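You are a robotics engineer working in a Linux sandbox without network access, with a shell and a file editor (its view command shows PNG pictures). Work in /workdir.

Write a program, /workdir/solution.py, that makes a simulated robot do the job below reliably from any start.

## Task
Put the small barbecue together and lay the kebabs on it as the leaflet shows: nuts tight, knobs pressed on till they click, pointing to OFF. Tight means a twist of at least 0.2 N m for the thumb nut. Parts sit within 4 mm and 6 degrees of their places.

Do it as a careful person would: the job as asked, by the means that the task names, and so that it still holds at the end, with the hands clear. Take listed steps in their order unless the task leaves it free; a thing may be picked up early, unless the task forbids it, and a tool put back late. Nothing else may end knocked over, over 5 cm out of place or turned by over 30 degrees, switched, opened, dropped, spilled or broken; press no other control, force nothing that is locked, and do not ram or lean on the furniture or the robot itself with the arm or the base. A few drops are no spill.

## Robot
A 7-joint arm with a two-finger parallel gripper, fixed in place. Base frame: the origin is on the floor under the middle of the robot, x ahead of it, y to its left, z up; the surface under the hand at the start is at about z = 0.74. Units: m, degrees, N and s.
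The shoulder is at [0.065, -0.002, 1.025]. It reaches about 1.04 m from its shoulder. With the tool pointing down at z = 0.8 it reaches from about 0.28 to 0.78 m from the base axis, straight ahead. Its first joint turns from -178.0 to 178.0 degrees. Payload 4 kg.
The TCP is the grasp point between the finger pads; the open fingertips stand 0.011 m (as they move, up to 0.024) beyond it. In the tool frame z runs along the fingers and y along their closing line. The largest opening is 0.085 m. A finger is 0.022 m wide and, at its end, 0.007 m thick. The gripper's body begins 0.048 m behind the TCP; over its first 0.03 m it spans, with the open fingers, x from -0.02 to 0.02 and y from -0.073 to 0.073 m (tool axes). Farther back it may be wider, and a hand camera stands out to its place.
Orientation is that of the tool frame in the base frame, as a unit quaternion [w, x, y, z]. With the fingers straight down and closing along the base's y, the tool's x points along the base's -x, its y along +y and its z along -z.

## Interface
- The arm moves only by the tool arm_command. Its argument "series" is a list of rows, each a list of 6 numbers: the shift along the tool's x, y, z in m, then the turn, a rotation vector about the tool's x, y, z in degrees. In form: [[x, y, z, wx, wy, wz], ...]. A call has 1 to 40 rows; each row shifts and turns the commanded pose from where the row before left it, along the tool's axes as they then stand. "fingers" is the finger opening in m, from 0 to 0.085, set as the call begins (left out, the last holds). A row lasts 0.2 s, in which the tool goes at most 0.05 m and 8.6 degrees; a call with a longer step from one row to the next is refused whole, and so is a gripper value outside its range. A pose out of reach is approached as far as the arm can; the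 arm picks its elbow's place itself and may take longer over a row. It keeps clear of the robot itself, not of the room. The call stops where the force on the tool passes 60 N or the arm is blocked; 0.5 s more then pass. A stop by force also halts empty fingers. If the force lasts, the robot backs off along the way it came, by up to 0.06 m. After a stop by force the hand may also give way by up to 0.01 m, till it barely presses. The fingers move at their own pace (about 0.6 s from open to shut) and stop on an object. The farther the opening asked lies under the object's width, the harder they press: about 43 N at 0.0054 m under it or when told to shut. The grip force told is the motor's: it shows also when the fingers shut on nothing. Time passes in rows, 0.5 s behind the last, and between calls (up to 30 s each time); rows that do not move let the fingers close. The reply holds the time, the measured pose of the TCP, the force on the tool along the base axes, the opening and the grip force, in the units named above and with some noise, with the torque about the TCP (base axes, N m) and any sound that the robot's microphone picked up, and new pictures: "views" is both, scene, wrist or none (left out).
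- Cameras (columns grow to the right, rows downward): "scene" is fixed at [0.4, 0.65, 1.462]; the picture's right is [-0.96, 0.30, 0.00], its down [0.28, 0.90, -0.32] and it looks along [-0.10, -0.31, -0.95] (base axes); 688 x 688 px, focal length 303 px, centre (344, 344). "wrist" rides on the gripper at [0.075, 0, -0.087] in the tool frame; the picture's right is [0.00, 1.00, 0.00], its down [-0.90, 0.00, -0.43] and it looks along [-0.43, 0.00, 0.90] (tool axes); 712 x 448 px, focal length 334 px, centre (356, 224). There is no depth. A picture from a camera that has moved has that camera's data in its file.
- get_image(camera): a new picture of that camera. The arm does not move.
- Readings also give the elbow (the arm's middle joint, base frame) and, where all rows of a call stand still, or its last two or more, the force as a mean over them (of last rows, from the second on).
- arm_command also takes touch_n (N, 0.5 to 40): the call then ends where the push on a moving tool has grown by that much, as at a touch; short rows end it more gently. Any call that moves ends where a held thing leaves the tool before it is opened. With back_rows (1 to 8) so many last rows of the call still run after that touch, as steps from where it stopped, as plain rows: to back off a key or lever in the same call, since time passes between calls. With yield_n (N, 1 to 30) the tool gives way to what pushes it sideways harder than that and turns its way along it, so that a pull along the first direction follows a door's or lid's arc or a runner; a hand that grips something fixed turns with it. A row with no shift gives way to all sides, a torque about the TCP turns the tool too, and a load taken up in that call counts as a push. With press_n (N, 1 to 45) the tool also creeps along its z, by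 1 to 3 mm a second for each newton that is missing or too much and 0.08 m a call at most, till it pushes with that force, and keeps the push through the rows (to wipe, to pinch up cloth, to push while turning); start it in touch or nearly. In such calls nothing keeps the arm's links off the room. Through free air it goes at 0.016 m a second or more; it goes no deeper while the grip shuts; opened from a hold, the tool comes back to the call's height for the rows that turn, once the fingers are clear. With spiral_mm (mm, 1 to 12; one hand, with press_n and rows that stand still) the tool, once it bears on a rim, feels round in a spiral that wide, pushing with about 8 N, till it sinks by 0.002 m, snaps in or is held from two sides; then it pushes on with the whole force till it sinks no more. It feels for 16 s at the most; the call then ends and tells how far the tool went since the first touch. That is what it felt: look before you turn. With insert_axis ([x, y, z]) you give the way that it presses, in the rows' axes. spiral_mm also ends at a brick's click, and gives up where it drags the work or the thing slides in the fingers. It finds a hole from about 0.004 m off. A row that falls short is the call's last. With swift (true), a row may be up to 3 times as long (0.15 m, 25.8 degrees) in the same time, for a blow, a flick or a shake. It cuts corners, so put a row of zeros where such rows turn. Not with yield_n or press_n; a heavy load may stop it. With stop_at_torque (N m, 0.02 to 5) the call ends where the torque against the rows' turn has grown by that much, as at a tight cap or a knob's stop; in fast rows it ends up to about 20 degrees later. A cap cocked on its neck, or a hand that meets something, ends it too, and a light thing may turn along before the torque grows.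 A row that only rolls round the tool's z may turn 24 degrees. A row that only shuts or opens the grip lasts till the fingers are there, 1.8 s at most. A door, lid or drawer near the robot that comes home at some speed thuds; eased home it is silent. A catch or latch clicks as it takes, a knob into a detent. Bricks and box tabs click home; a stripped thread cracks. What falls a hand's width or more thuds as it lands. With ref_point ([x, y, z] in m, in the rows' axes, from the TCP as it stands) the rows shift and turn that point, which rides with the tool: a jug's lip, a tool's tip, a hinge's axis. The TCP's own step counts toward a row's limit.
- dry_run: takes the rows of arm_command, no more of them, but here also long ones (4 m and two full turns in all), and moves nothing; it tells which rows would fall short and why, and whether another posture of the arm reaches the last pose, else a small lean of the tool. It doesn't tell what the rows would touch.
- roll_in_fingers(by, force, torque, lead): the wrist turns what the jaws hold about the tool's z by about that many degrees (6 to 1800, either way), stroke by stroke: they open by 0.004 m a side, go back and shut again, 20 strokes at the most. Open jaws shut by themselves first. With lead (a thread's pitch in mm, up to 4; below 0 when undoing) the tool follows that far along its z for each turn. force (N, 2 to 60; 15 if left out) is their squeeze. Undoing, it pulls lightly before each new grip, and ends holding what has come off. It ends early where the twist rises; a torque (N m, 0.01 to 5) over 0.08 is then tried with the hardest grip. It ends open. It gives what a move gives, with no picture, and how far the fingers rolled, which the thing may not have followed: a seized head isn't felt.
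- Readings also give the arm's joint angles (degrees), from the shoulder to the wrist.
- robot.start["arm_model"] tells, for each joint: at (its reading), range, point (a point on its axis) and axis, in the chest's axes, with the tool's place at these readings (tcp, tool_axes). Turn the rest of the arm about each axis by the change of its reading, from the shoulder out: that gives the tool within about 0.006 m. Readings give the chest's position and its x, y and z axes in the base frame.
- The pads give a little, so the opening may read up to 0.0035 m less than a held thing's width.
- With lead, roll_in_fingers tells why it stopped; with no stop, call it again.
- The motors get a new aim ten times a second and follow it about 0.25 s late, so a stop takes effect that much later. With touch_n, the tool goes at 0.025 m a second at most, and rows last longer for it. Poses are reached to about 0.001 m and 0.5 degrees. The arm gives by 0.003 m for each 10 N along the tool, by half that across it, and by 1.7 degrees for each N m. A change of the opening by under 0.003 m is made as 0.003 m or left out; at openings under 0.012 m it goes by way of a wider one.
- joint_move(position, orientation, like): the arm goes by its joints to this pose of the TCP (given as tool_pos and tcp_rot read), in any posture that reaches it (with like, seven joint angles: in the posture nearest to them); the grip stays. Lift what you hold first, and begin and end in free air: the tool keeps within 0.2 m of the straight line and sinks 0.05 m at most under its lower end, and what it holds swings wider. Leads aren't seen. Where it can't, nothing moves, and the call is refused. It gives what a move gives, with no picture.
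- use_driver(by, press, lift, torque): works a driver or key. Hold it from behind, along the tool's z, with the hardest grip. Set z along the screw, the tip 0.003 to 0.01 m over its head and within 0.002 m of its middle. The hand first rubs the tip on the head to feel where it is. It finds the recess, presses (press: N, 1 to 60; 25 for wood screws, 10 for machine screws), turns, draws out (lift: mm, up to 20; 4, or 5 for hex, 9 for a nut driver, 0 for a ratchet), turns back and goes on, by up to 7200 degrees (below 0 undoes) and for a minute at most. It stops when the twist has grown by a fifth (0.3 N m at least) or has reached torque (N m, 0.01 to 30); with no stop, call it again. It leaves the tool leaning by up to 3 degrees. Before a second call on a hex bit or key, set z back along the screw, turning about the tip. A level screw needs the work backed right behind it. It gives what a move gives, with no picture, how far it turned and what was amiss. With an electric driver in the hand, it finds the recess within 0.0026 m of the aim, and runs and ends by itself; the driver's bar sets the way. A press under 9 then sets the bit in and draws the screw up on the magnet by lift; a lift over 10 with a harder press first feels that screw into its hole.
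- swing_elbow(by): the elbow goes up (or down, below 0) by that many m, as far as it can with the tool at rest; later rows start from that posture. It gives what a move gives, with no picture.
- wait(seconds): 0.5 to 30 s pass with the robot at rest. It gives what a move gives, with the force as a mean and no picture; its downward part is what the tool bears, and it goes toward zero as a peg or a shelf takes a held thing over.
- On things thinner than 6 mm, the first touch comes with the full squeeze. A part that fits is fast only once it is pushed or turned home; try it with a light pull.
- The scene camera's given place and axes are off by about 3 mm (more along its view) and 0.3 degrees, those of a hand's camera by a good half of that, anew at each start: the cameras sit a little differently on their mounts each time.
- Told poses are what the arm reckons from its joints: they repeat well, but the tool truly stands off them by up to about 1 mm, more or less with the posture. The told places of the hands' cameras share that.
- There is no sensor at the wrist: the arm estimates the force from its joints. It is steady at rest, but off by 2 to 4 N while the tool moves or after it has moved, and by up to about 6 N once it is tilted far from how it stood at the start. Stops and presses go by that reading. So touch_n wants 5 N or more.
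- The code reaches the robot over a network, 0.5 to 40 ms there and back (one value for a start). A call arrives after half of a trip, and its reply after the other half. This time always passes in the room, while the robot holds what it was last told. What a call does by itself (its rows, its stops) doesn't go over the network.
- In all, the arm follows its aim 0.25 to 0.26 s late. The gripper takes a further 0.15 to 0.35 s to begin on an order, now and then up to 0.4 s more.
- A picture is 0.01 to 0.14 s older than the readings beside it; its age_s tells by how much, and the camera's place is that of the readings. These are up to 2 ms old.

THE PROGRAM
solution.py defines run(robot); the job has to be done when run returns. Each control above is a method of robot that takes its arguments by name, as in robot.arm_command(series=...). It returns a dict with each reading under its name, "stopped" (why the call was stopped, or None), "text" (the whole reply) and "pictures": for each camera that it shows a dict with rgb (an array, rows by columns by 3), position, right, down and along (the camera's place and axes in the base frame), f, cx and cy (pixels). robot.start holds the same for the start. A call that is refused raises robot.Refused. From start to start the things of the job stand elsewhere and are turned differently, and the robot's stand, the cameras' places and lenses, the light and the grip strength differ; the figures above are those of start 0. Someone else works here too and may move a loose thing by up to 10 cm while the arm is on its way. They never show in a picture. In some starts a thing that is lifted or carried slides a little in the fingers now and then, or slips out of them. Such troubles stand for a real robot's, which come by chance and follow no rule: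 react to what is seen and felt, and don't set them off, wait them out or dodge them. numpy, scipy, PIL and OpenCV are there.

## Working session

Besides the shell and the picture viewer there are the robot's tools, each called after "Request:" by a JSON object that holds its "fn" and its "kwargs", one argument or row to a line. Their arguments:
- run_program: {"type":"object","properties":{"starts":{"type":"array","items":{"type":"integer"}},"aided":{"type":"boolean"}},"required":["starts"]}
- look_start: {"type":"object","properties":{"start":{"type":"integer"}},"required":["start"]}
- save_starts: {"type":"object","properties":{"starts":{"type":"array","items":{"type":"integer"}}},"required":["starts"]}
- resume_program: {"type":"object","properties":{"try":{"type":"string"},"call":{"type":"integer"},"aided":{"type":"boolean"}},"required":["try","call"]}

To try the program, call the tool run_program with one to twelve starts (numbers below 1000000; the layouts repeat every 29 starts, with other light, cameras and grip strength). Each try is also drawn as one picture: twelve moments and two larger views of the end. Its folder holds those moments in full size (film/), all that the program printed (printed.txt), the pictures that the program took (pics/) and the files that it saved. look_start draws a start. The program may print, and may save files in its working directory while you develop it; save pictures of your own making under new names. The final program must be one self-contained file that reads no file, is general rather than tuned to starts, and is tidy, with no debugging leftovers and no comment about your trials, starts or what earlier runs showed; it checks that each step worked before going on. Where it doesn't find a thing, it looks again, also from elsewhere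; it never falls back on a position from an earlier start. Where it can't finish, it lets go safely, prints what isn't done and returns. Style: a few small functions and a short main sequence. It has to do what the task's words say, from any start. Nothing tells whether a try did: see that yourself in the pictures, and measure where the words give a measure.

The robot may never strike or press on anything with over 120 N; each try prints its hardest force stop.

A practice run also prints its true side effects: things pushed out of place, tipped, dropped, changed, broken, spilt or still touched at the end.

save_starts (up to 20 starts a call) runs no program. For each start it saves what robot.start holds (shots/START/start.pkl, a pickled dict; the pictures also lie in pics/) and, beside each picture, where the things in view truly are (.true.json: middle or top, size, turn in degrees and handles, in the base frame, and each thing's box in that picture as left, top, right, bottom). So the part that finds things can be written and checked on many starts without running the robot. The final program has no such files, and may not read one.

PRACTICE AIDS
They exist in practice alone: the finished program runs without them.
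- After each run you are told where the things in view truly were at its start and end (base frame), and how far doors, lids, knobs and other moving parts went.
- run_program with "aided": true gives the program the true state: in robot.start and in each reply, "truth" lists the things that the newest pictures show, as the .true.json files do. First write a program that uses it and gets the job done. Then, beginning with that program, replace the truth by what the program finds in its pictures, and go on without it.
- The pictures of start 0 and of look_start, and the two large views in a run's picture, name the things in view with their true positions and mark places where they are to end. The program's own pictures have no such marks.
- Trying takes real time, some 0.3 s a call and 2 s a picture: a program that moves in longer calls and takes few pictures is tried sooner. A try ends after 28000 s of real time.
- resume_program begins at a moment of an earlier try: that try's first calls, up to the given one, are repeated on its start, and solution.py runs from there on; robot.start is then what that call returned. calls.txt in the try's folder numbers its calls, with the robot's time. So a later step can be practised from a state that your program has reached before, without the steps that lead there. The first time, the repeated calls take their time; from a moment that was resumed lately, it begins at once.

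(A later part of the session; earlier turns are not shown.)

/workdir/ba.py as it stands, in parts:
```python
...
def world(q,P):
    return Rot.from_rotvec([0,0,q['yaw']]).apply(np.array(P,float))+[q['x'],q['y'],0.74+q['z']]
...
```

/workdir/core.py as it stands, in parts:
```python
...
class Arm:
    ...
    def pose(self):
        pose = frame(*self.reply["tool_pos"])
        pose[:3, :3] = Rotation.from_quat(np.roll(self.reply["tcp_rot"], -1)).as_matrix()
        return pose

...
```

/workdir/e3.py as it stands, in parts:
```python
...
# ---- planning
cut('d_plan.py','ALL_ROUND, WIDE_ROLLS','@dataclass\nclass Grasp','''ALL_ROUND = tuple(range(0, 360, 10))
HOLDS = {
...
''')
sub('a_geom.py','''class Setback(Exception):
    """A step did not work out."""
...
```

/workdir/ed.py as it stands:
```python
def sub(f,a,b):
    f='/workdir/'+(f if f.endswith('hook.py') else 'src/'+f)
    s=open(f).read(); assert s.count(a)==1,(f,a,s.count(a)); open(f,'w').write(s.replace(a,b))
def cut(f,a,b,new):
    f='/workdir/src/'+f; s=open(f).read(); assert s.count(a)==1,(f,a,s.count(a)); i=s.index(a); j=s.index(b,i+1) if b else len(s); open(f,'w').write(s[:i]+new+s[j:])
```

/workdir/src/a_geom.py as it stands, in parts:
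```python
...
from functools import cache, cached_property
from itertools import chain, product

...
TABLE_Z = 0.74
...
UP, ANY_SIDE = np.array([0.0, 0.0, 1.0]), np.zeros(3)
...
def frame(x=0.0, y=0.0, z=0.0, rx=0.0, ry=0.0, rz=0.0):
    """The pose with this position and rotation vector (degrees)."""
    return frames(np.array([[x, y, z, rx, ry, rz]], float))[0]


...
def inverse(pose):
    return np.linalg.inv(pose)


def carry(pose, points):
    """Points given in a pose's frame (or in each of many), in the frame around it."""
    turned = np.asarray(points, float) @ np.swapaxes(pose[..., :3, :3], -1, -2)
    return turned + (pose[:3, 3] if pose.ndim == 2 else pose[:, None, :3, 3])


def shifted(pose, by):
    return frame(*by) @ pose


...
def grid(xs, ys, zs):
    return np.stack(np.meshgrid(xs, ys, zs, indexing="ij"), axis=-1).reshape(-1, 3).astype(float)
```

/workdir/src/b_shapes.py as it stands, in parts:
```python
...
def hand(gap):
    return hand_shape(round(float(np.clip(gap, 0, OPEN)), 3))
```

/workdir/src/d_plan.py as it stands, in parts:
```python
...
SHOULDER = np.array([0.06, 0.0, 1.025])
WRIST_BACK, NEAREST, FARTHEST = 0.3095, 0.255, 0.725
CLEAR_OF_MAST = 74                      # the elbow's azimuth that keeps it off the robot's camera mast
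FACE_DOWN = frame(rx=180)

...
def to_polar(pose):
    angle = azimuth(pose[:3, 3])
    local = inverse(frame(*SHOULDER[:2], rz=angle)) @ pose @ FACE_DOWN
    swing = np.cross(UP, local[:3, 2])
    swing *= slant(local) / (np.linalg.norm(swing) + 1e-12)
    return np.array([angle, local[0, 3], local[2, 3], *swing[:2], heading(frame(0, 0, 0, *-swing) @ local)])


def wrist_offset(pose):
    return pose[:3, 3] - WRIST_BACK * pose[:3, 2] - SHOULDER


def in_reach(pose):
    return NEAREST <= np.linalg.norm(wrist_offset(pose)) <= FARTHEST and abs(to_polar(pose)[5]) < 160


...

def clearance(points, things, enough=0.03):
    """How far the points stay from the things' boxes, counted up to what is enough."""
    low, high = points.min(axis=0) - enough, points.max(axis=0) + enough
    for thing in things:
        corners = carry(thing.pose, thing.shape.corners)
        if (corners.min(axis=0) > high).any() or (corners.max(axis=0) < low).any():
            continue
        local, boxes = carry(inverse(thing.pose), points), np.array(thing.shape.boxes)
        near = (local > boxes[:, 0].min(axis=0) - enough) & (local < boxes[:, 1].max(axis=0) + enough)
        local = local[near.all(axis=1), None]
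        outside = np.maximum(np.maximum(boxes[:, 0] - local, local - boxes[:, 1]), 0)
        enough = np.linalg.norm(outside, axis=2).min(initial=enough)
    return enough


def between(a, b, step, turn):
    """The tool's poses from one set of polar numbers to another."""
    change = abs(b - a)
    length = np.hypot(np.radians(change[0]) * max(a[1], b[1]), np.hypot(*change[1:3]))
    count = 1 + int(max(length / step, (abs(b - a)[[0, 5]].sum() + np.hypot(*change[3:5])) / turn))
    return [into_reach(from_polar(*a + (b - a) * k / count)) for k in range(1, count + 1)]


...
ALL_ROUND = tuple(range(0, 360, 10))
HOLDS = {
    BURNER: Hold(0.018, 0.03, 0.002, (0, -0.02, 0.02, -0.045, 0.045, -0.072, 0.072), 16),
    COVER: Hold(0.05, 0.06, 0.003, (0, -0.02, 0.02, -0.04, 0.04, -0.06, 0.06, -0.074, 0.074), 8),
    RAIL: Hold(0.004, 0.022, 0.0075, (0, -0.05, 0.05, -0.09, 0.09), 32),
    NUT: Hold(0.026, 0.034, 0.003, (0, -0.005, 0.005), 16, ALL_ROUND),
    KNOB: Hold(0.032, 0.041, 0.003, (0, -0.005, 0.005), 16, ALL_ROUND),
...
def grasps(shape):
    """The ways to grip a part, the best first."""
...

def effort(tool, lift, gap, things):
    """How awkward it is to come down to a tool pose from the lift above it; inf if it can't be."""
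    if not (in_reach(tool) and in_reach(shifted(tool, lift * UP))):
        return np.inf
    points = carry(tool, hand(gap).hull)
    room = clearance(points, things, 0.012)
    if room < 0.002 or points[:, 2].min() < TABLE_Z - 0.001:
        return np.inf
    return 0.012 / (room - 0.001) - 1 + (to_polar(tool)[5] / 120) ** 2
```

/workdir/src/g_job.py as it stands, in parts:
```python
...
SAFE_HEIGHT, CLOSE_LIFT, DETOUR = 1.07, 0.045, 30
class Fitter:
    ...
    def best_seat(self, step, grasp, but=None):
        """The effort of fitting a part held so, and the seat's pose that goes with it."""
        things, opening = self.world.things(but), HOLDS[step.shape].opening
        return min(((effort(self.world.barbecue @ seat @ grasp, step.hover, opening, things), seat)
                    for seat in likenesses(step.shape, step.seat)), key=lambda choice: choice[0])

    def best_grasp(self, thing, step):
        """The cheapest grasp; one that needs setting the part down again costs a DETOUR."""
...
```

```bash
cd /workdir && cat src/e_arm.py src/f_world.py hook.py mk.py
```

```text
# ---------------------------------------------------------------- the arm

REST = [0.0] * 6
ELBOW_SWING = np.array([1, 0, 1.6, 0, -0.7, 0, 0.6])    # how the joints share a swing of the elbow


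class Arm:
    """Moves the tool to poses, works the jaws and takes pictures."""

    def __init__(self, robot):
        self.robot, self.reply, self.clicks = robot, robot.start, 0
        self.aim = self.pose
        self.told_mount = self.mount = inverse(self.pose) @ camera_pose(robot.start["pictures"]["wrist"])

    @property
    def pose(self):
        pose = frame(*self.reply["tool_pos"])
        pose[:3, :3] = Rotation.from_quat(np.roll(self.reply["tcp_rot"], -1)).as_matrix()
        return pose

    @property
    def gap(self):
        return self.reply["finger_gap"]

    @property
    def polar(self):
        values, last_joint = to_polar(self.aim), self.reply["joint angles"][6]
        values[5] = last_joint + wrap(values[5] - last_joint)
        return values

    def call(self, control, **arguments):
        self.reply = getattr(self.robot, control)(**arguments)
        self.clicks += "snap" in self.reply["text"]

    def follow(self, poses, **options):
        """Runs through the poses, a row for each; tells whether the arm got through them."""
        for first in range(0, len(poses), 39):
            stretch = [self.aim, *poses[first:first + 39]]
            rows = [numbers(inverse(a) @ b).tolist() for a, b in zip(stretch, stretch[1:])]
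            self.call("arm_command", series=rows + [REST], **options)
            if self.reply["stopped"] or "out of reach" in self.reply["text"]:
                self.aim = self.pose
                return False
            self.aim = stretch[-1] @ frame(*numbers(inverse(stretch[-1]) @ self.pose) / 2)
        return True

    def place_elbow(self, goal):
        """Puts the elbow on top of the arm, or as far aside as keeps it off the mast at the goal."""
        here, there = (azimuth(wrist_offset(pose) + SHOULDER) for pose in (self.aim, goal))
        aside = min(0, CLEAR_OF_MAST - there)
        if abs(self.reply["joint angles"][0] - here - aside) > (10 if aside else 22):
            like = np.array([here, 30, 0, 80, 0, 70, to_polar(self.aim)[5]]) + aside * ELBOW_SWING
            turn = np.roll(Rotation.from_matrix(self.aim[:3, :3]).as_quat(), 1)
            with suppress(self.robot.Refused):
                self.call("joint_move", position=self.aim[:3, 3].tolist(), orientation=turn.tolist(),
                          like=like.tolist())

    def move(self, goal, step=0.015, **options):
        """Goes straight to a pose."""
        change = numbers(inverse(self.aim) @ goal)
        count = 1 + int(max(np.linalg.norm(change[:3]) / step, np.linalg.norm(change[3:]) / 4))
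        return self.follow([self.aim @ frame(*change * k / count) for k in range(1, count + 1)], **options)

    def settle(self, goal):
        """Goes to a pose nearby as exactly as the arm can."""
        for _ in range(3):
            self.move(goal)
            if apart(self.pose, goal) < 0.0005 and abs(numbers(inverse(goal) @ self.pose)[3:]).max() < 0.3:
                return

    def rise(self, height, step=0.015):
        return self.move(into_reach(shifted(self.pose, height * UP)), step)

    def jaws(self, opening):
        self.call("arm_command", series=[REST] * 5, fingers=float(opening))

    def press(self, force, rows=5, **options):
        """Pushes straight down, then takes the pose reached as the aim."""
        self.call("arm_command", series=[REST] * rows, press_n=force,
                  insert_axis=(-self.pose[2, :3]).tolist(), **options)
        self.aim = self.pose

    def look(self):
        picture = self.robot.get_image(camera="wrist")["pictures"]["wrist"]
        return View(picture, camera_pose(picture) @ inverse(self.told_mount), self.mount, self.gap)

    def overlook(self):
        return View(self.robot.get_image(camera="scene")["pictures"]["scene"])


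# ---------------------------------------------------------------- what lies where

CONVINCING, PLAUSIBLE = 0.72, 0.55


@cache
def table_places(step):
    places = grid(np.arange(-0.6, 1.1, step), np.arange(-1, 1, step), TABLE_Z)
    radius = np.linalg.norm(places[:, :2] - SHOULDER[:2], axis=1)
    return places[(radius > 0.17) & (radius < 1.0) & (abs(azimuth(places.T)) < 150)]


def best_fit(view, shape, guesses, spread):
    """The guess that suits the picture best once it is fitted, if it convinces."""
    fits = [fit(view, shape, guess, spread, [Thing(shape, guess)] * (shape is BARBECUE)) for guess in guesses]
    pose, quality = max(fits, key=lambda result: result[1], default=(None, 0))
    return Thing(shape, pose) if quality > PLAUSIBLE else None


def amid_table(view, places, radius):
    """The places that have bare table somewhere at this distance around them."""
    return places[sum(view.colour_at(places + offset, TABLE) for offset in ring(radius, 0, 12)) > 1.5]


def spot_barbecue(view):
    places = amid_table(view, table_places(0.015), 0.2)
    return best_fit(view, BARBECUE, proposals(view, BARBECUE, places, np.arange(-120, 121, 5), 4), flat(0.008, 3))


def spot_leaflet(view, barbecue):
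    places = carry(barbecue, grid(np.arange(0.12, 0.45, 0.008), np.arange(-0.3, 0.3, 0.008), 0))
    return best_fit(view, LEAFLET, proposals(view, LEAFLET, places, heading(barbecue) + np.arange(-45, 46, 3), 2),
                    flat(0.008, 3))


def calibrate(views, barbecue, mount):
    """The hand camera's true mount and the barbecue's pose, from views of it from several sides."""
    def placed(view, change):
        return inverse(view.tool @ mount @ frame(*change[:6])) @ barbecue @ frame(*change[6:])

    hiders, change = [Thing(BARBECUE, barbecue)], np.zeros(12)
    spread = np.array([0.003, 0.003, 0.003, 0.4, 0.4, 0.4, 0.01, 0.01, 0.0005, 0, 0, 2])
    fits = [(view, *fit(view, BARBECUE, barbecue, (0.005, 0.005, 0.003, 0.2, 0.2, 1), hiders)) for view in views]
    poses = {view: pose for view, pose, quality in fits if quality > PLAUSIBLE}
    if len(poses) < 4:
        raise Setback("the barbecue is not seen from enough sides")
    for reach in (3, 2.5, 2):
        matches = {view: edge_matches(view, BARBECUE, pose, reach, hiders) for view, pose in poses.items()}
        change = solve(lambda c: np.concatenate([misfit(view, placed(view, c), matches[view]) for view in poses]),
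                       spread, change, reach / 3)
        poses = {view: view.camera @ placed(view, change) for view in poses}
    return mount @ frame(*change[:6]), barbecue @ frame(*change[6:])


class World:
    """The barbecue, what is fixed on or by it, and the loose things as last seen."""

    def __init__(self):
        self.barbecue, self.fixed, self.loose, self.surveys = None, [], [], []
        self.missed = []                # things that are no longer where they were last known to be

    def things(self, but=None):
        return [thing for thing in self.fixed + self.loose if thing is not but]

    def barbecue_in(self, view, held=()):
        """The barbecue's pose as this picture has it, which takes out the arm's own small errors."""
        return fit(view, BARBECUE, self.barbecue, (0.0007, 0.0007, 0.0003, 0, 0, 0.1), [*self.fixed, *held])[0]

    def lacks(self, shape):
        return sum(thing.shape is shape for thing in self.things()) < COUNTS[shape]

    def update(self, view, wanted=None):
        """Measures the loose things in view again, forgets those gone and looks for those lacking.

        A wanted thing is forgotten unless this very picture shows it.
        """
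        for thing in list(self.loose):
            hiders = self.things(but=thing)
            shown = 1 if thing is wanted else share_shown(view, thing, hiders)
            distance = apart(view.camera, thing.pose)
            if shown > 0.4 and (distance < thing.seen_from + 0.08 or thing is wanted):
                spread = self.spread(thing.shape)
                pose, quality, _ = refit(view, thing.shape, thing.pose, spread / 3, 1.5 * spread, hiders)
                if quality > PLAUSIBLE:
                    thing.pose, thing.seen_from = pose, distance
                elif shown > 0.6:
                    self.forget(thing)
        for shape in filter(self.lacks, COUNTS):
            self.discover(view, shape)

    def forget(self, thing):
        self.loose.remove(thing)
        self.missed.append(thing)

    @staticmethod
    def spread(shape):
        return flat(0.004, {NUT: 0, KNOB: 15}.get(shape, 2.5))

    def discover(self, view, shape):
        on_tray = shape in (LAMB, CHICKEN)
        places = table_places(0.012 if shape is TRAY else 0.005) + 0.004 * on_tray * UP
        places = places[view.look_up(carry(inverse(view.camera), places))[2]]
        own = shape.spots[shape.spots[:, 4] > 0][0]
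        if shape is not TRAY:
            places = places[sum(view.colour_at(places + way, int(own[3])) for way in ring(0.009, own[2])) > 1.5]
        if not on_tray:
            places = amid_table(view, places, shape.hull[:, 1].max() + 0.02)
        others = [thing for thing in self.things() if not (on_tray and thing.shape is TRAY)]
        places = places[unhidden(view, places + 0.0015 * UP, self.fixed if shape is TRAY else others)]
        step = {NUT: 360, KNOB: 30}.get(shape, 4)
        for guess in proposals(view, shape, places, np.arange(0, max(shape.period, step), step), 6):
            pose, quality = fit(view, shape, guess, self.spread(shape), self.things())
            thing = Thing(shape, pose, apart(view.camera, pose))
            if quality > CONVINCING and self.may_lie_there(view, thing):
                self.loose.append(thing)

    def may_lie_there(self, view, thing):
        """Whether a thing just seen is mostly in view, on the table and not in another."""
        others = [other for other in self.things() if (other.shape is TRAY) == (thing.shape is TRAY)]
        hull = thing.shape.hull
        around = carry(thing.pose, hull[hull[:, 2] == 0] * (1 + 0.015 / abs(hull).max(axis=0)))
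        return (share_shown(view, thing, others) > 0.62
                and clearance(carry(thing.pose, 0.5 * hull + 0.004 * UP), others) > 0
                and (thing.shape in (LAMB, CHICKEN) or view.colour_at(around, TABLE).mean() > 0.3))

    def on_table(self, points):
        """Whether the table was seen bare at each of the points."""
        return np.any([view.colour_at(points, TABLE) > 0.5 for view in self.surveys], axis=0).all()




# ======================= development hooks (not part of the final program)
import pickle as _pk, time as _tm, traceback as _tb
_LOG = open("log.txt", "w")
_state = {"n": 0, "f": None}
def _t(): return _state["f"].arm.reply["time"]
def _log(*a): print(f"{_t():7.1f}", *a, file=_LOG, flush=True)
def _mm(p): return (numbers(p) * [1e3, 1e3, 1e3, 1, 1, 1]).round(1).tolist()
_KEYS = ('time','tool_pos','tcp_rot','force','mean force','ft_torque','finger_gap','grip_force','joint angles','elbow','chest position','chest axes')
class _Robot:
    def __init__(s, r): s._r, s.start, s.Refused, s.calls = r, r.start, r.Refused, 0
    def __getattr__(s, name):
        def call(**kw):
            r = getattr(s._r, name)(**kw); s.calls += 1
            if name != "get_image":
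                extra = [l for l in r["text"].split("\n") if l.split(":")[0] not in _KEYS and not l.startswith("joints allow")]
                o = {k: v for k, v in kw.items() if k not in ("series", "insert_axis")}
                print(f"{r['time']:7.1f}   #{s.calls} {name[:4]} {len(kw.get('series', ()))} {o} p{r['tool_pos']} F{r['force']} g{r['finger_gap']}/{r['grip_force']} j{r['joint angles']}", *extra, file=_LOG, flush=True)
            else: _state["n"] = s.calls
            return r
        return call
_fit, _FITS, _VIEWS = fit, [], {}
def fit(view, shape, pose, spread, hiders=(), count=200, pivot=frame()):
    p, q = _fit(view, shape, pose, spread, hiders, count, pivot)
    _FITS.append((getattr(view, "n", -1), shape.name, inverse(view.camera) @ p, q, np.array(spread), inverse(view.camera) @ pose))
    if _state.get("say"): _log("     fit", getattr(view, "n", -1), shape.name, _mm(inverse(pose) @ p), round(q, 2))
    return p, q
_init = View.__init__
def _vinit(s, picture, tool=None, mount=None, gap=None):
    _init(s, picture, tool, mount, gap); s.n = picture.setdefault("n", _state["n"]); _VIEWS[s.n] = dict(tool=tool, mount=mount, gap=gap)
View.__init__ = _vinit
def _wrap(cls, name, after=None, say=False):
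    f = getattr(cls, name)
    def g(s, *a, **k):
        _log(name, *[f"{x.where} {x.shape.name}" for x in a if isinstance(x, Step)]); old = _state.get("say"); _state["say"] = say
        try: r = f(s, *a, **k)
        except Setback as e: _log("SETBACK in", name, e); raise
        finally: _state["say"] = old
        if after: after(s, r, *a)
        return r
    setattr(cls, name, g)
def _dump(f):
    w = f.world
    _pk.dump(dict(mount=f.arm.mount, told=f.arm.told_mount, barbecue=w.barbecue, fixed=[(t.shape.name, t.pose) for t in w.fixed], loose=[(t.shape.name, t.pose) for t in w.loose], fits=_FITS, views=_VIEWS, first=_state.get("first")), open("state.pkl", "wb"))
def _bear(f, r):
    _state["first"] = [(t.shape.name, t.pose) for t in f.world.things()]
    _log("mount", _mm(inverse(f.arm.told_mount) @ f.arm.mount), "bbq", _mm(f.world.barbecue), [sum(t.shape is s for t in f.world.loose) for s in COUNTS]); _dump(f)
_wrap(Fitter, "get_bearings", _bear)
_wrap(Fitter, "find", lambda f, r, st: _log("  found", _mm(r[0].pose), "grasp", _mm(r[1].approach @ FACE_DOWN), round(r[1].cost, 1)))
for _n in ("pick", "set_down", "recover", "click_on", "screw_down"): _wrap(Fitter, _n)
for _n in ("inspect", "line_up", "confirm"): _wrap(Fitter, _n, say=True)
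_wrap(Fitter, "insert", lambda f, r, t: _log("  left", _mm(inverse(t) @ f.arm.pose @ f.held.pose)))
_wrap(Fitter, "do", lambda f, r, st: _dump(f))
_finit = Fitter.__init__
def _fi(s, robot): _finit(s, robot); _state["f"] = s
Fitter.__init__ = _fi
_run = run
def run(robot):
    t0 = _tm.time()
    try: _run(_Robot(robot))
    except Exception: print(_tb.format_exc()[-900:])
    _dump(_state["f"]); print("sim", _t(), "real", round(_tm.time() - t0), "cpu", round(_tm.process_time()), "MB", __import__("resource").getrusage(0).ru_maxrss >> 10)
import sys,glob
s=''.join(open(f).read() for f in sorted(glob.glob('/workdir/src/*.py')))
if sys.argv[1]!='final': s+=open('/workdir/hook.py').read()+'\n'+'\n'.join(sys.argv[2:])+'\n'
open('/workdir/solution.py','w').write(s); compile(s,'s','exec'); print(len(s.splitlines()))
```

```bash
cd /workdir && cat src/g_job.py
```

```text
# ---------------------------------------------------------------- the job

@dataclass(eq=False)
class Step:
    shape: Shape
    where: str
    seat: np.ndarray                    # in the barbecue's frame
    hover: float                        # how far over the seat the part is lined up


TRAVEL = {NUT: 0.006, KNOB: 0.002}      # how far a part goes on once it rests on its seat
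THREAD_PITCH_MM, NUT_TORQUE, KNOB_HEIGHT, KEBAB_GRIP = 1.0, 0.3, 0.0205, 17
STEPS = [
    *(Step(BURNER, where, frame(0, y, 0.026), 0.067) for where, y in BAYS.items()),
    *(Step(COVER, where, frame(0, y, 0.0505), 0.043) for where, y in BAYS.items()),
    *(Step(RAIL, where, frame(x, 0, RIM, rz=90), 0.026) for where, x in RAILS.items()),
    *(Step(NUT, f"{row} {side}", frame(x, y, 0.095), 0.014)
      for (row, x), (side, y) in product(RAILS.items(), STUDS.items())),
    *(Step(KNOB, where, frame(STEM_X, y, 0.045), 0.016) for where, y in BAYS.items()),
    Step(LAMB, "outer left", frame(-0.034, 0.075, 0.092), 0.02),
    Step(LAMB, "inner left", frame(-0.034, 0.025, 0.092), 0.02),
    Step(CHICKEN, "inner right", frame(-0.034, -0.025, 0.092), 0.02),
    Step(CHICKEN, "outer right", frame(-0.034, -0.075, 0.092), 0.02),
]
SAFE_HEIGHT, CLOSE_LIFT, DETOUR = 1.07, 0.045, 30


class Fitter:
    """Finds the parts, takes them and fits them."""

    def __init__(self, robot):
        self.arm, self.world = Arm(robot), World()
        self.held = None                # the thing in the jaws, with its pose in the tool's frame
        self.anchor = None              # that pose when it was gripped or last slid

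    # ---- getting about and looking round

    def travel(self, goal, floor=0.0):
        body = hand(self.arm.gap).hull
        if self.held:
            body = np.vstack([body, carry(self.held.pose, self.held.shape.hull)])
        outward, inward = route(self.arm.polar, to_polar(goal), body, self.world.things(), floor)
        if self.arm.follow(outward):
            self.arm.place_elbow(goal)
            if self.arm.follow(inward):
                return
        raise Setback(self.arm.reply["stopped"] or "the arm does not reach there")

    def look_from(self, pose):
        self.travel(into_reach(pose), SAFE_HEIGHT)
        return self.arm.look()

    def lookouts(self, places):
        """Views from high over places (x, y, lean) in the barbecue's frame."""
        for x, y, lean in places:
            pose = self.world.barbecue @ frame(x, y, SAFE_HEIGHT - TABLE_Z, ry=-lean) @ FACE_DOWN
            with suppress(Setback):
                yield self.look_from(pose)

    def looks_at(self, pose, distance):
        """Views of a place from several sides."""
        point = pose[:3, 3]
        for turn, lean in ((0, 15), (70, 15), (-70, 15), (0, 40)):
            with suppress(Setback):
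                self.travel(viewpoint(point, azimuth(point) + turn, lean, distance, self.arm.mount))
                yield self.arm.look()

    def find_barbecue(self):
        found, start = spot_barbecue(self.arm.overlook()), self.arm.polar[0]
        for turn in (0, 40, 80, -40, -80):
            if not found:
                view = self.look_from(from_polar(start + turn, 0.45, SAFE_HEIGHT, 0, -25, 0))
                found = spot_barbecue(view) or spot_barbecue(self.arm.overlook())
        if not found:
            raise Setback("no barbecue in sight")
        return found.pose

    def get_bearings(self):
        """Finds the barbecue, the leaflet and the parts, and the camera's true place on the hand."""
        world, arm = self.world, self.arm
        arm.rise(max(0.0, SAFE_HEIGHT - arm.pose[2, 3]))
        arm.place_elbow(arm.pose)
        world.barbecue = self.find_barbecue()
        views = list(self.lookouts([(-0.12, 0.38, 5), (-0.12, 0.38, 35), (-0.12, -0.38, 35), (-0.12, -0.38, 5),
                                    (-0.12, 0, 5), (-0.05, 0, 32)]))
        leaflets = (spot_leaflet(view, world.barbecue) for view in reversed(views))
        leaflet = next(filter(None, leaflets), None) or spot_leaflet(arm.overlook(), world.barbecue)
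        if not leaflet:
            raise Setback("no leaflet in sight")
        world.fixed = [Thing(BARBECUE, world.barbecue), leaflet]
        middle = carry(world.barbecue, (-0.03, 0, 0.06))
        for turn, distance in ((-100, 0.27), (0, 0.22), (100, 0.27)):
            with suppress(Setback):
                self.travel(viewpoint(middle, azimuth(middle) + turn, 12, distance, arm.mount))
                views.append(arm.look())
        arm.mount, world.barbecue = calibrate(views, world.barbecue, arm.mount)
        world.fixed[0].pose = world.barbecue
        for view in views:
            view.camera = view.tool @ arm.mount
            world.update(view)
        world.surveys = views

    def find(self, step):
        """The part for a step that is easiest to take, with its grasp; looks round if none is known."""
        missed = [thing for thing in self.world.missed if thing.shape is step.shape][-2:]
        views = chain(*(self.looks_at(thing.pose, 0.34) for thing in reversed(missed)),
                      self.lookouts([(x, y, lean) for x, lean in ((-0.1, 25), (0.08, 25), (-0.2, 8))
                                     for y in (0, 0.25, 0.5, -0.25, -0.5)]))
        while True:
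            choices = [(*self.best_grasp(thing, step), thing) for thing in self.world.loose
                       if thing.shape is step.shape]
            cost, grasp, thing = min(choices, key=lambda choice: choice[0], default=(np.inf, None, None))
            if cost < np.inf:
                return thing, grasp
            view = next(views, None)
            if view is None:
                raise DeadEnd(f"no {step.shape.name} is found that the hand can take")
            self.world.update(view)

    # ---- choosing how to hold

    def best_seat(self, step, grasp, but=None):
        """The effort of fitting a part held so, and the seat's pose that goes with it."""
        things, opening = self.world.things(but), HOLDS[step.shape].opening
        return min(((effort(self.world.barbecue @ seat @ grasp, step.hover, opening, things), seat)
                    for seat in likenesses(step.shape, step.seat)), key=lambda choice: choice[0])

    def best_grasp(self, thing, step):
        """The cheapest grasp; one that needs setting the part down again costs a DETOUR."""
        best, things = (np.inf, None), [*self.world.things(but=thing), thing]
        for grasp in grasps(thing.shape):
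            cost = grasp.cost
            if cost < best[0]:
                cost += effort(thing.pose @ grasp.approach, CLOSE_LIFT, HOLDS[thing.shape].opening, things)
            if cost < best[0]:
                cost += min(self.best_seat(step, grasp.closed, but=thing)[0], DETOUR)
            if cost < best[0]:
                best = cost, grasp
        return best

    # ---- taking and letting go

    def pick(self, step):
        arm, world, hold = self.arm, self.world, HOLDS[step.shape]
        thing, grasp = self.find(step)
        self.travel(into_reach(shifted(thing.pose @ grasp.approach, 0.14 * UP)))
        world.update(arm.look())
        thing, grasp = self.find(step)
        arm.jaws(hold.opening)
        self.travel(shifted(thing.pose @ grasp.approach, CLOSE_LIFT * UP))
        expected = thing.pose
        world.update(arm.look(), wanted=thing)
        if thing not in world.loose or apart(thing.pose, expected) > 0.008:
            raise Setback("it is no longer where it was")
        arm.settle(shifted(thing.pose @ grasp.approach, 0.03 * UP))
        world.forget(thing)
        if not arm.move(thing.pose @ grasp.approach, 0.005, touch_n=10):
            raise Setback("the fingers met something on their way down")
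        self.grip(step.shape)
        if not self.holds(step.shape) or arm.gap > hold.width + 0.006:
            raise Setback("the jaws did not get it")
        self.held = Thing(step.shape, inverse(grasp.closed))
        self.anchor = self.held.pose
        arm.rise(0.02, 0.005)
        self.inspect()

    def grip(self, shape):
        """Shuts the jaws; a kebab gets the lightest squeeze under which it does not sag."""
        if shape not in (LAMB, CHICKEN):
            return self.arm.jaws(0)
        opening = 0.0146
        while opening > 0.009:
            self.arm.jaws(HOLDS[shape].width + 0.006)
            self.arm.jaws(opening)
            if not 1 < self.arm.reply["grip_force"] < KEBAB_GRIP:
                return
            opening -= 0.0005 + 0.0001 * (KEBAB_GRIP - self.arm.reply["grip_force"])

    def holds(self, shape):
        return self.arm.reply["grip_force"] > 4 and self.arm.gap > HOLDS[shape].width - 0.003

    def inspect(self):
        """Takes a picture and measures how the held part sits in the jaws now."""
        held = self.held
        if not self.holds(held.shape):
            raise Setback("it slipped out of the jaws")
        view, grasp = self.arm.look(), inverse(self.anchor)
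        pads = frame(*carry(grasp, (0, 0, fingertip(self.arm.gap) - 0.008)), rz=heading(grasp @ frame(rz=90)) - 90)
        spin, sag = {NUT: 0, KNOB: 10}.get(held.shape, 0.2), 3 if held.shape in (LAMB, CHICKEN) else 0.7
        pose, quality, slid = refit(view, held.shape, view.tool @ self.anchor, (0.001, 0.0007, 0.0008, 0.7, sag, spin),
                                    (0.007, 0.002, 0.005, 4, 12, 2 * spin), self.world.fixed, pads)
        if quality < PLAUSIBLE:
            raise Setback("it is not seen in the jaws")
        held.pose = inverse(view.tool) @ pose
        if slid:
            self.anchor = held.pose
        return view

    def release(self, shape):
        """Opens the jaws and takes the hand up and away."""
        self.held = None
        self.arm.jaws(HOLDS[shape].opening)
        self.arm.rise(0.08)
        self.arm.jaws(OPEN)

    def set_down(self, step):
        """Lays the held part on a free spot from which it can be taken straight to its seat."""
        shape, grasp, things = self.held.shape, inverse(self.held.pose), self.world.things()
        now = self.arm.pose @ self.held.pose
        poses = [frame(*place, rz=turn) for place in table_places(0.03) for turn in range(0, 360, 20)
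                 if 0.3 < np.linalg.norm(place[:2] - SHOULDER[:2]) < 0.65]
        poses.sort(key=lambda pose: apart(pose, now) + abs(wrap(heading(pose) - heading(now))) / 900)
        footprint = grid(*(span(half + 0.02, 4) for half in shape.hull.max(axis=0)[:2]), 0)
        for pose in poses:
            if (clearance(carry(pose, shape.hull), things) >= 0.03 and self.world.on_table(carry(pose, footprint))
                    and effort(pose @ grasp, CLOSE_LIFT, HOLDS[shape].opening, things) < 3
                    and self.best_grasp(Thing(shape, pose), step)[0] < 5):
                self.travel(shifted(pose @ grasp, 0.03 * UP))
                with suppress(Setback):
                    self.inspect()
                self.arm.move(shifted(pose, 0.015 * UP) @ inverse(self.held.pose))
                self.lower(0.015)
                self.release(shape)
                self.world.loose.append(Thing(shape, pose))
                return
        raise Setback("no free spot to set it down")

    # ---- fitting

    def line_up(self, step, seat):
        """Brings the held part exactly over its seat; gives the seat's pose as seen from there."""
        arm, held = self.arm, self.held
        self.travel(into_reach(shifted(self.world.barbecue @ seat, (step.hover + 0.03) * UP) @ inverse(held.pose)))
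        for _ in range(5):
            view = self.inspect()
            part = view.tool @ held.pose
            target = self.world.barbecue_in(view, [Thing(held.shape, part)]) @ seat
            hover = shifted(target, step.hover * UP)
            error = numbers(inverse(hover) @ part)
            if (abs(error) < (0.0006, 0.0006, 0.003, 1.5, 1.5, 1.5 if held.shape in (NUT, KNOB) else 0.25)).all():
                break
            if self.best_seat(step, inverse(held.pose))[0] == np.inf:
                raise Setback("it has slid too far in the jaws")
            arm.move(hover @ inverse(part) @ arm.aim)
        return target

    def lower(self, depth):
        self.arm.move(shifted(self.arm.aim, -(depth + 0.001) * UP), 0.004, touch_n=8)

    def height_over(self, target):
        return (self.arm.pose @ self.held.pose)[2, 3] - target[2, 3]

    def insert(self, target):
        """Lowers the held part into its seat, and feels for the way in if it catches."""
        self.lower(self.height_over(target))
        if self.height_over(target) > 0.004 and self.held.shape in (RAIL, NUT, KNOB):
            self.arm.press(8, spiral_mm=3)
        error = abs(numbers(inverse(target) @ self.inspect().tool @ self.held.pose))
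        if error[2] > 0.004 or error[3:5].max() > (8 if self.held.shape in (NUT, KNOB) else 3):
            raise Setback("it does not go into its seat")

    def put_in(self, step, seat):
        """Seats the held part, aiming a little aside if it catches; gives the seat's pose."""
        for aside in (0, 0.0012, -0.0012):
            target = self.line_up(step, seat @ frame(aside))
            with suppress(Setback):
                self.insert(target)
                return target
            self.arm.rise(step.hover)
        raise Setback("it does not go into its seat")

    def click_on(self, target, clicks):
        """Lets go of the knob on its stem and presses on its top until it clicks."""
        arm = self.arm
        top = arm.pose @ self.held.pose @ frame(z=KNOB_HEIGHT)
        arm.press(10)
        self.held = None
        arm.jaws(HOLDS[KNOB].opening)
        if arm.clicks == clicks:
            arm.rise(0.04)
            arm.jaws(0)
            pose = self.upright(top[:3, 3], heading(target) + 180, fingertip(0))
            self.travel(shifted(pose, 0.015 * UP))
            arm.settle(shifted(pose, 0.008 * UP))
            arm.move(shifted(pose, -0.004 * UP), 0.002, touch_n=8)
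            for force in (18, 27, 36, 45):
                if arm.clicks == clicks:
                    arm.press(force, 8)
            if arm.clicks == clicks:
                arm.move(shifted(arm.pose, -0.0025 * UP), 0.0005)
        arm.rise(0.03)
        if arm.clicks == clicks:
            raise Setback("it does not click")

    def upright(self, point, turn, depth):
        """The most upright tool pose in reach with the point that deep along the fingers."""
        poses = (frame(*point, rz=azimuth(point)) @ frame(ry=-lean) @ frame(rz=wrap(turn - azimuth(point), 180))
                 @ FACE_DOWN @ frame(z=-depth) for lean in range(0, 30, 2))
        pose = next(filter(in_reach, poses), None)
        if pose is None:
            raise Setback("it is out of reach")
        return pose

    def screw_down(self, target):
        """Runs the nut down its stud until it is tight."""
        arm = self.arm
        self.held = None
        arm.jaws(HOLDS[NUT].opening)
        pose = self.upright(carry(target, (0, 0, 0.01)), azimuth(target[:3, 3]), 0.018)
        arm.follow(between(arm.polar, to_polar(pose), 0.01, 6))
        arm.settle(pose)
        for _ in range(8):
            arm.call("roll_in_fingers", by=1800, force=15, torque=NUT_TORQUE, lead=THREAD_PITCH_MM)
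            arm.aim = arm.pose
            if "rose to the torque" in arm.reply["text"]:
                return
        raise Setback("it does not get tight")

    def confirm(self, step, seat):
        """Checks in a picture that the part sits in its seat."""
        spin = {NUT: 0, KNOB: 8}.get(step.shape, 1)
        for view in chain([self.arm.look()], self.looks_at(self.world.barbecue @ seat, 0.22)):
            target = self.world.barbecue_in(view) @ seat
            pose, quality, _ = refit(view, step.shape, target, (0.002, 0.002, 0.001, 1, 0.7, spin),
                                     (0.01, 0.005, 0.004, 4, 3, 2 * spin), self.world.fixed)
            error = abs(numbers(inverse(target) @ pose))
            if quality > CONVINCING and np.linalg.norm(error[:3]) < 0.003 and error[3:].max() < 4:
                self.world.fixed.append(Thing(step.shape, self.world.barbecue @ seat))
                return
            if quality > CONVINCING and step.shape not in TRAVEL:
                self.world.loose.append(Thing(step.shape, pose))
                raise Setback("it sits askew")
        raise Setback("it is not seen in its seat")

    def attempt(self, step):
        for _ in range(3):
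            if not self.held:
                self.pick(step)
            cost, seat = self.best_seat(step, inverse(self.held.pose))
            if cost < np.inf:
                break
            self.set_down(step)
        else:
            raise Setback("no grip suits its seat")
        clicks = self.arm.clicks
        target = self.put_in(step, seat)
        if step.shape is KNOB:
            self.click_on(target, clicks)
        if step.shape is NUT:
            self.screw_down(target)
        self.release(step.shape)
        self.confirm(step, shifted(seat, -TRAVEL.get(step.shape, 0) * UP))

    def recover(self, step):
        """Gets the hand free after a setback; a part still held is set down, to be taken afresh."""
        if self.held and self.holds(step.shape):
            with suppress(Setback):
                return self.set_down(step)
        if self.held and not self.holds(step.shape):
            self.world.missed.append(Thing(step.shape, self.arm.pose @ self.held.pose))
            self.held = None
        if not self.held:
            self.release(step.shape)
            self.world.update(self.arm.look())

    def do(self, step):
        for _ in range(8):
            try:
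                return self.attempt(step)
            except Setback as setback:
                print(f"{step.shape.name}, {step.where}: {setback}")
                self.recover(step)
        raise DeadEnd(f"the {step.where} {step.shape.name} could not be fitted")

    def withdraw(self):
        self.arm.rise(max(0.0, SAFE_HEIGHT - self.arm.pose[2, 3]))


def run(robot):
    fitter, open_steps = Fitter(robot), list(STEPS)
    try:
        fitter.get_bearings()
        while open_steps:
            fitter.do(open_steps[0])
            open_steps.pop(0)
    except (Setback, DeadEnd) as trouble:
        print(f"Stopped: {trouble}. Not done:", ", ".join(f"{s.where} {s.shape.name}" for s in open_steps))
    fitter.withdraw()
```

View /workdir/start0/pics/000_scene.png

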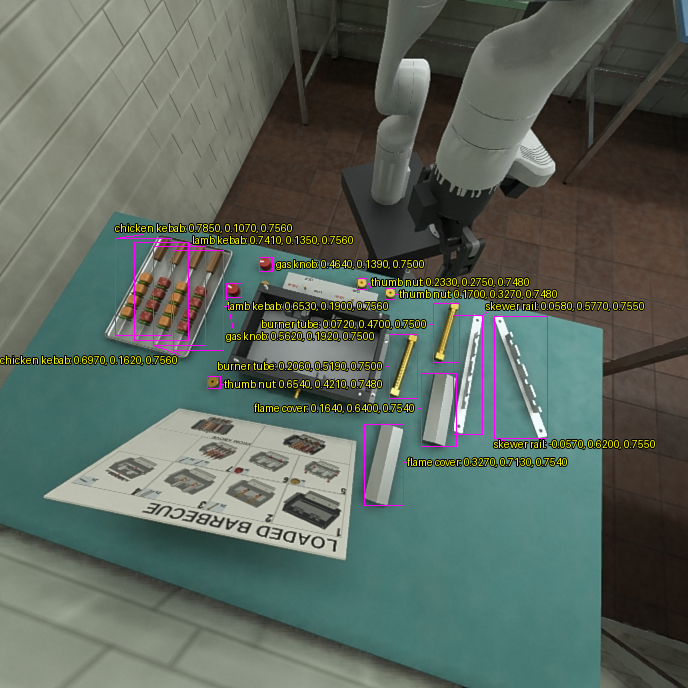

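```bash
cd /workdir && cat t3.py t4.py dev.py lg.py sv.py ed.py; ls runs; nproc; free -g
```

```text
# offline grasp planning on surveyed layouts
from dev import *
d,_=load(0)
for run in sys.argv[1:]:
    S=state(run); t0=time.time()
    f=Fitter(types.SimpleNamespace(start=d)); w=f.world; w.barbecue=S['barbecue']
    T=[Thing(ALL[a],p) for a,p in S['first']]; w.fixed=T[:2]; w.loose=T[2:]
    o=[]
    for st in STEPS:
        c=[(*f.best_grasp(x,st),x) for x in w.loose if x.shape is st.shape]
        if c:
            cost,g,x=min(c,key=lambda c:c[0]); w.loose.remove(x); g=g and g.approach
            if cost>3: o.append(f"{st.shape.name[:5]} r{np.hypot(*(x.pose[:2,3]-SHOULDER[:2])):.2f} c{cost:.1f}"+(f" x{g[0,3]:.2f} l{slant(g):.0f}"+(f'R{np.degrees(np.arcsin(g[2,1])):.0f}' if abs(g[2,1])>.05 else '') if g is not None else ''))
        w.fixed.append(Thing(st.shape,w.barbecue@st.seat))
    print(run[4:],round(time.time()-t0,1),' | '.join(o))
from dev import *
def plan_view(T,b):
    im=np.full((460,900,3),255,np.uint8); px=lambda P:(np.array([450,280])-carry(inverse(b),P)[...,[1,0]]*700).astype(np.int32)
    for x in T:
        for box in x.shape.boxes: cv2.polylines(im,[cv2.convexHull(px(carry(x.pose,grid(*box.T))))],True,{NUT:(200,150,0),KNOB:(255,0,0),BURNER:(200,150,0)}.get(x.shape,(0,0,0)),1)
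    for r in (.25,.72,.8,.9): cv2.circle(im,tuple(map(int,px(SHOULDER))),int(r*700),(0,160,255),1)
    return im
if __name__=='__main__':
    out=[]
    for run in sys.argv[1:]:
        S=state(run); out.append(plan_view([Thing(ALL[a],p) for a,p in S['first']],S['barbecue']))
    sheet(out,'a',2,1,sys.argv[1:])
import glob,time,types,sys
from tl import load,sheet,crop,pickle,json
def build(upto='y'): return ''.join(open(f).read() for f in sorted(glob.glob('/workdir/src/*.py')) if f.split('/')[-1][0]<=upto)
open('/workdir/core.py','w').write(build())
from core import *
MOUNT0=frame(.07547,.00025,-.08815)@frame(ry=-25.5)@frame(rz=90)
def draw(view,items,k=1,spots=False):
    im=cv2.resize(view.rgb.astype(np.uint8),None,fx=k,fy=k,interpolation=cv2.INTER_CUBIC)
    for sh,pose,*lab in items:
        pl=inverse(view.camera)@pose; p,a,f=edges_seen(pl,sh.edges)
        for u in view.pixels(p[f&view.look_up(p)[2]]): cv2.circle(im,tuple((((u+.5)*k-.5)*16).astype(int)),12,(255,0,255),-1,shift=4)
        if lab: cv2.putText(im,str(lab[0]),tuple((view.pixels(pl[:3,3]).clip(-999,9999)*k).astype(int)+5),0,.4,(255,255,0))
    return im
BYNAME={s.name:s for s in COUNTS}
def true_thing(t):
    s=BYNAME[t['name']]; yaw=t['yaw']+(0 if s is RAIL else 90)
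    return Thing(s,frame(*t['centre'][:2],t['foot_top_z'][0],rz=yaw))
def pic(run,n,kind='wrist'):
    f=glob.glob(f'/workdir/runs/{run}/pics/{n:03d}_{kind}.png')[0]
    p=json.load(open(f[:-3]+'json')); p['rgb']=cv2.imread(f)[...,::-1].copy(); return p
def wrist_ids(run): return sorted(int(f.split('/')[-1][:3]) for f in glob.glob(f'/workdir/runs/{run}/pics/*_wrist.png'))
def state(run): return pickle.load(open(f'/workdir/runs/{run}/state.pkl','rb'))
ALL={**BYNAME,'barbecue':BARBECUE,'leaflet':LEAFLET}
def picture_of(run,S,n):
    ids=wrist_ids(run)[1:]; ns=sorted(m for m,v in S['views'].items() if v['tool'] is not None)
    return pic(run,ids[ns.index(n)])
def view_of(run,S,n):
    v=S['views'][n]; return View(picture_of(run,S,n),v['tool'],S['mount'],v['gap'])
def fits_of(S,n,name): return [(p,q,sp,g) for m,a,p,q,sp,g in S['fits'] if m==n and a==name]
import sys,re
run=sys.argv[1]; a,b=float(sys.argv[2]),float(sys.argv[3]); keep=sys.argv[4] if len(sys.argv)>4 else '.'
for l in open(f'/workdir/runs/{run}/log.txt'):
    try: t=float(l.split()[0])
    except: continue
    if a<=t<=b and re.search(keep,l):
        l=re.sub(r' j\[.*?\]','',l) if 'J' not in keep else l
        l=re.sub(r'stops so far: \d+ ?','',l).replace('the commanded pose is now the measured one','')
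        print(re.sub(r' +',' ',l.replace(', ',',').strip())[:230])
# show logged fits: sv.py run scale cols call...
from dev import *
run=sys.argv[1]; k=float(sys.argv[2]); cols=int(sys.argv[3]); S=state(run); ids=wrist_ids(run); out=[];lab=[]
ALL={**BYNAME,'barbecue':BARBECUE,'leaflet':LEAFLET}
for n in map(int,sys.argv[4:]):
    v=view_of(run,S,n); last={}
    for m,name,p,q,sp,g in S['fits']:
        if m==n and q>last.get(name,(0,-1))[1]+.05: last[name]=(p,q)
    out.append(draw(v,[(ALL[a],v.camera@p,round(q,2)) for a,(p,q) in last.items()],k)); lab.append(n)
sheet(out,'a',cols,1,lab)
def sub(f,a,b):
    f='/workdir/'+(f if f.endswith('hook.py') else 'src/'+f)
    s=open(f).read(); assert s.count(a)==1,(f,a,s.count(a)); open(f,'w').write(s.replace(a,b))
def cut(f,a,b,new):
    f='/workdir/src/'+f; s=open(f).read(); assert s.count(a)==1,(f,a,s.count(a)); i=s.index(a); j=s.index(b,i+1) if b else len(s); open(f,'w').write(s[:i]+new+s[j:])
003_start0
004_start0
005_start0
006_start0
007_start0
008_start0
009_start0
009_start3
009_start5
009_start9
010_start0
010_start11
010_start12
010_start14
010_start15
010_start16
010_start18
010_start24
010_start25
010_start26
010_start27
010_start9
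011_start0
011_start15
012_start0
013_start1
013_start10
014_start29
014_start34
014_start38
014_start40
014_start41
014_start43
014_start44
014_start45
014_start53
014_start54
014_start55
014_start56
2
               total        used        free      shared  buff/cache   available
Mem:               3           0           3           0           0           3
Swap:              0           0           0
```

```bash
cd /workdir && cat > e4.py <<'EOF'
from ed import *
cut('d_plan.py','def clearance(','def between(','''def distances(points, things, enough):
    """How far each point stays from the things' boxes, counted up to what is enough."""
    least = np.full(len(points), enough)
    low, high = points.min(axis=0) - enough, points.max(axis=0) + enough
    for thing in things:
        corners = carry(thing.pose, thing.shape.corners)
        if (corners.min(axis=0) > high).any() or (corners.max(axis=0) < low).any():
            continue
        local, boxes = carry(inverse(thing.pose), points), np.array(thing.shape.boxes)
        near = ((local > thing.shape.corners[0] - enough) & (local < thing.shape.corners[-1] + enough)).all(axis=1)
        outside = np.maximum(np.maximum(boxes[:, 0] - local[near, None], local[near, None] - boxes[:, 1]), 0)
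        least[near] = np.minimum(least[near], np.linalg.norm(outside, axis=2).min(axis=1))
    return least


def clearance(points, things, enough=0.03):
    return distances(points, things, enough).min()


''')
cut('d_plan.py','def effort(',None,'''def promising(tools, gap, things):
    """A quick first test of many tool poses: whether the wrist is in reach and the hand's corners are free."""
    reach = np.linalg.norm(wrist_offset(tools), axis=1)
    free = (reach > NEAREST) & (reach < FARTHEST)
    for box in hand(gap).boxes:
        if free.any():
            corners = carry(tools[free], grid(*box.T)).reshape(-1, 3)
            fine = (distances(corners, things, LEAST_ROOM) >= LEAST_ROOM) & (corners[:, 2] > TABLE_Z - 0.001)
            free[free] = fine.reshape(-1, 8).all(axis=1)
    return free


def effort(tool, lift, gap, things):
    """How awkward it is to come down to a tool pose from the lift above it; inf if it can't be."""
    if not (in_reach(tool) and in_reach(shifted(tool, lift * UP))):
        return np.inf
    points = carry(tool, hand(gap).hull)
    room = clearance(points, things, 0.012)
    if room < LEAST_ROOM or points[:, 2].min() < TABLE_Z - 0.001:
        return np.inf
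    return 0.012 / (room - 0.001) - 1 + (to_polar(tool)[5] / 120) ** 2


''')
sub('d_plan.py','return pose[:3, 3] - WRIST_BACK * pose[:3, 2] - SHOULDER','return pose[..., :3, 3] - WRIST_BACK * pose[..., :3, 2] - SHOULDER')
sub('d_plan.py','FACE_DOWN = frame(rx=180)','LEAST_ROOM = 0.002\nFACE_DOWN = frame(rx=180)')
cut('g_job.py','    def best_grasp(','    # ---- taking','''    def best_grasp(self, thing, step):
        """The cheapest grasp; one that needs setting the part down again costs a DETOUR."""
        hold, best = HOLDS[thing.shape], (np.inf, None)
        things = self.world.things(but=thing if hold.turns == ALL_ROUND else None)
        tools = thing.pose @ np.array([grasp.approach for grasp in grasps(thing.shape)])
        for grasp in compress(grasps(thing.shape), promising(tools, hold.opening, things)):
            cost = grasp.cost
            if cost < best[0]:
                cost += effort(thing.pose @ grasp.approach, CLOSE_LIFT, hold.opening, things)
            if cost < best[0]:
                cost += min(self.best_seat(step, grasp.closed, but=thing)[0], DETOUR)
            if cost < best[0]:
                best = cost, grasp
        return best

''')
sub('a_geom.py','import chain, product','import chain, compress, product')
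EOF
python3 e4.py && sed -i 's/cost,g,x=min(c,key=lambda c:c\[0\]); w.loose.remove(x)/cost,g,x=min(c,key=lambda c:c[0]); w.loose.remove(x)/' t3.py && time python3 t3.py $(ls runs | grep 014_)
```

```text
start29 7.5 burne r0.54 c7.9 x0.00 l8R8 | flame r0.76 c3.5 x-0.02 l6 | skewe r0.58 c4.1 x0.00 l0
start34 4.9 skewe r0.74 c6.0 x-0.00 l12 | skewe r0.83 c9.2 x-0.05 l18 | thumb r0.37 c4.1 x-0.01 l6 | thumb r0.59 c4.3 x0.00 l18
start38 3.3 skewe r0.58 c4.1 x0.00 l0 | skewe r0.67 c4.2 x0.00 l0 | gas k r0.32 c16.4 x-0.01 l20R-16
start40 6.2 flame r0.67 c7.3 x-0.00 l8R8 | skewe r0.60 c3.9 x0.00 l0 | skewe r0.66 c3.9 x-0.00 l0 | thumb r0.35 c5.6 x-0.00 l12 | gas k r0.72 c11.4 x-0.00 l17R16 | lamb  r0.77 c4.7 x-0.09 l18 | chick r0.82 c10.0 x-0.09 l25R8
start41 6.8 flame r0.81 c4.8 x0.00 l24 | skewe r0.68 c4.1 x-0.00 l0 | skewe r0.79 c10.4 x0.00 l16R-16 | thumb r0.73 c3.9 x-0.00 l6 | thumb r0.59 c4.7 x0.00 l18 | thumb r0.47 c9.6 x0.00 l30 | gas k r0.60 c4.8 x-0.00 l8R-8
start43 4.6 skewe r0.66 c4.0 x0.00 l0 | skewe r0.52 c4.0 x0.00 l0 | thumb r0.39 c12.2 x-0.00 l16R-16 | lamb  r0.67 c10.6 x-0.09 l8R-8 | chick r0.80 c4.7 x-0.09 l18
start44 4.3 flame r0.59 c35.7 x0.08 l6 | skewe r0.66 c4.2 x0.00 l0 | skewe r0.74 c4.9 x-0.00 l6
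start45 4.3 flame r0.54 c4.6 x-0.04 l6 | skewe r0.59 c4.3 x-0.00 l0 | skewe r0.67 c4.6 x-0.00 l0 | gas k r0.22 c5.8 x-0.00 l6 | gas k r0.25 c9.1 x-0.01 l10R-8
start53 4.4 skewe r0.65 c4.0 x0.00 l0 | skewe r0.67 c4.2 x0.00 l0 | thumb r0.62 c4.7 x-0.00 l18 | gas k r0.35 c5.5 x-0.01 l12
start54 4.0 burne r0.81 c10.3 x-0.01 l25R-8 | flame r0.69 c6.2 x-0.04 l6 | skewe r0.71 c4.1 x0.00 l0 | skewe r0.74 c5.0 x-0.00 l6 | gas k r0.67 c21.2 x-0.01 l20R-16
start55 4.3 flame r0.90 c16.9 x0.03 l49R-8 | flame r0.69 c39.5 x-0.08 l30 | skewe r0.86 c17.6 x0.04 l49R-8 | skewe r0.90 c21.1 x0.00 l34R-32 | thumb r0.45 c4.3 x-0.01 l6
start56 5.5 flame r0.76 c3.3 x-0.00 l12 | flame r0.67 c8.7 x-0.02 l10R8 | skewe r0.70 c4.1 x0.00 l0 | skewe r0.67 c4.1 x0.00 l0 | thumb r0.73 c9.7 x-0.01 l10R-8 | gas k r0.36 c5.0 x-0.01 l6 | lamb  r0.62 c11.1 x-0.09 l8R-8
real	1m0.873s
user	1m19.928s
sys	0m1.666s
```

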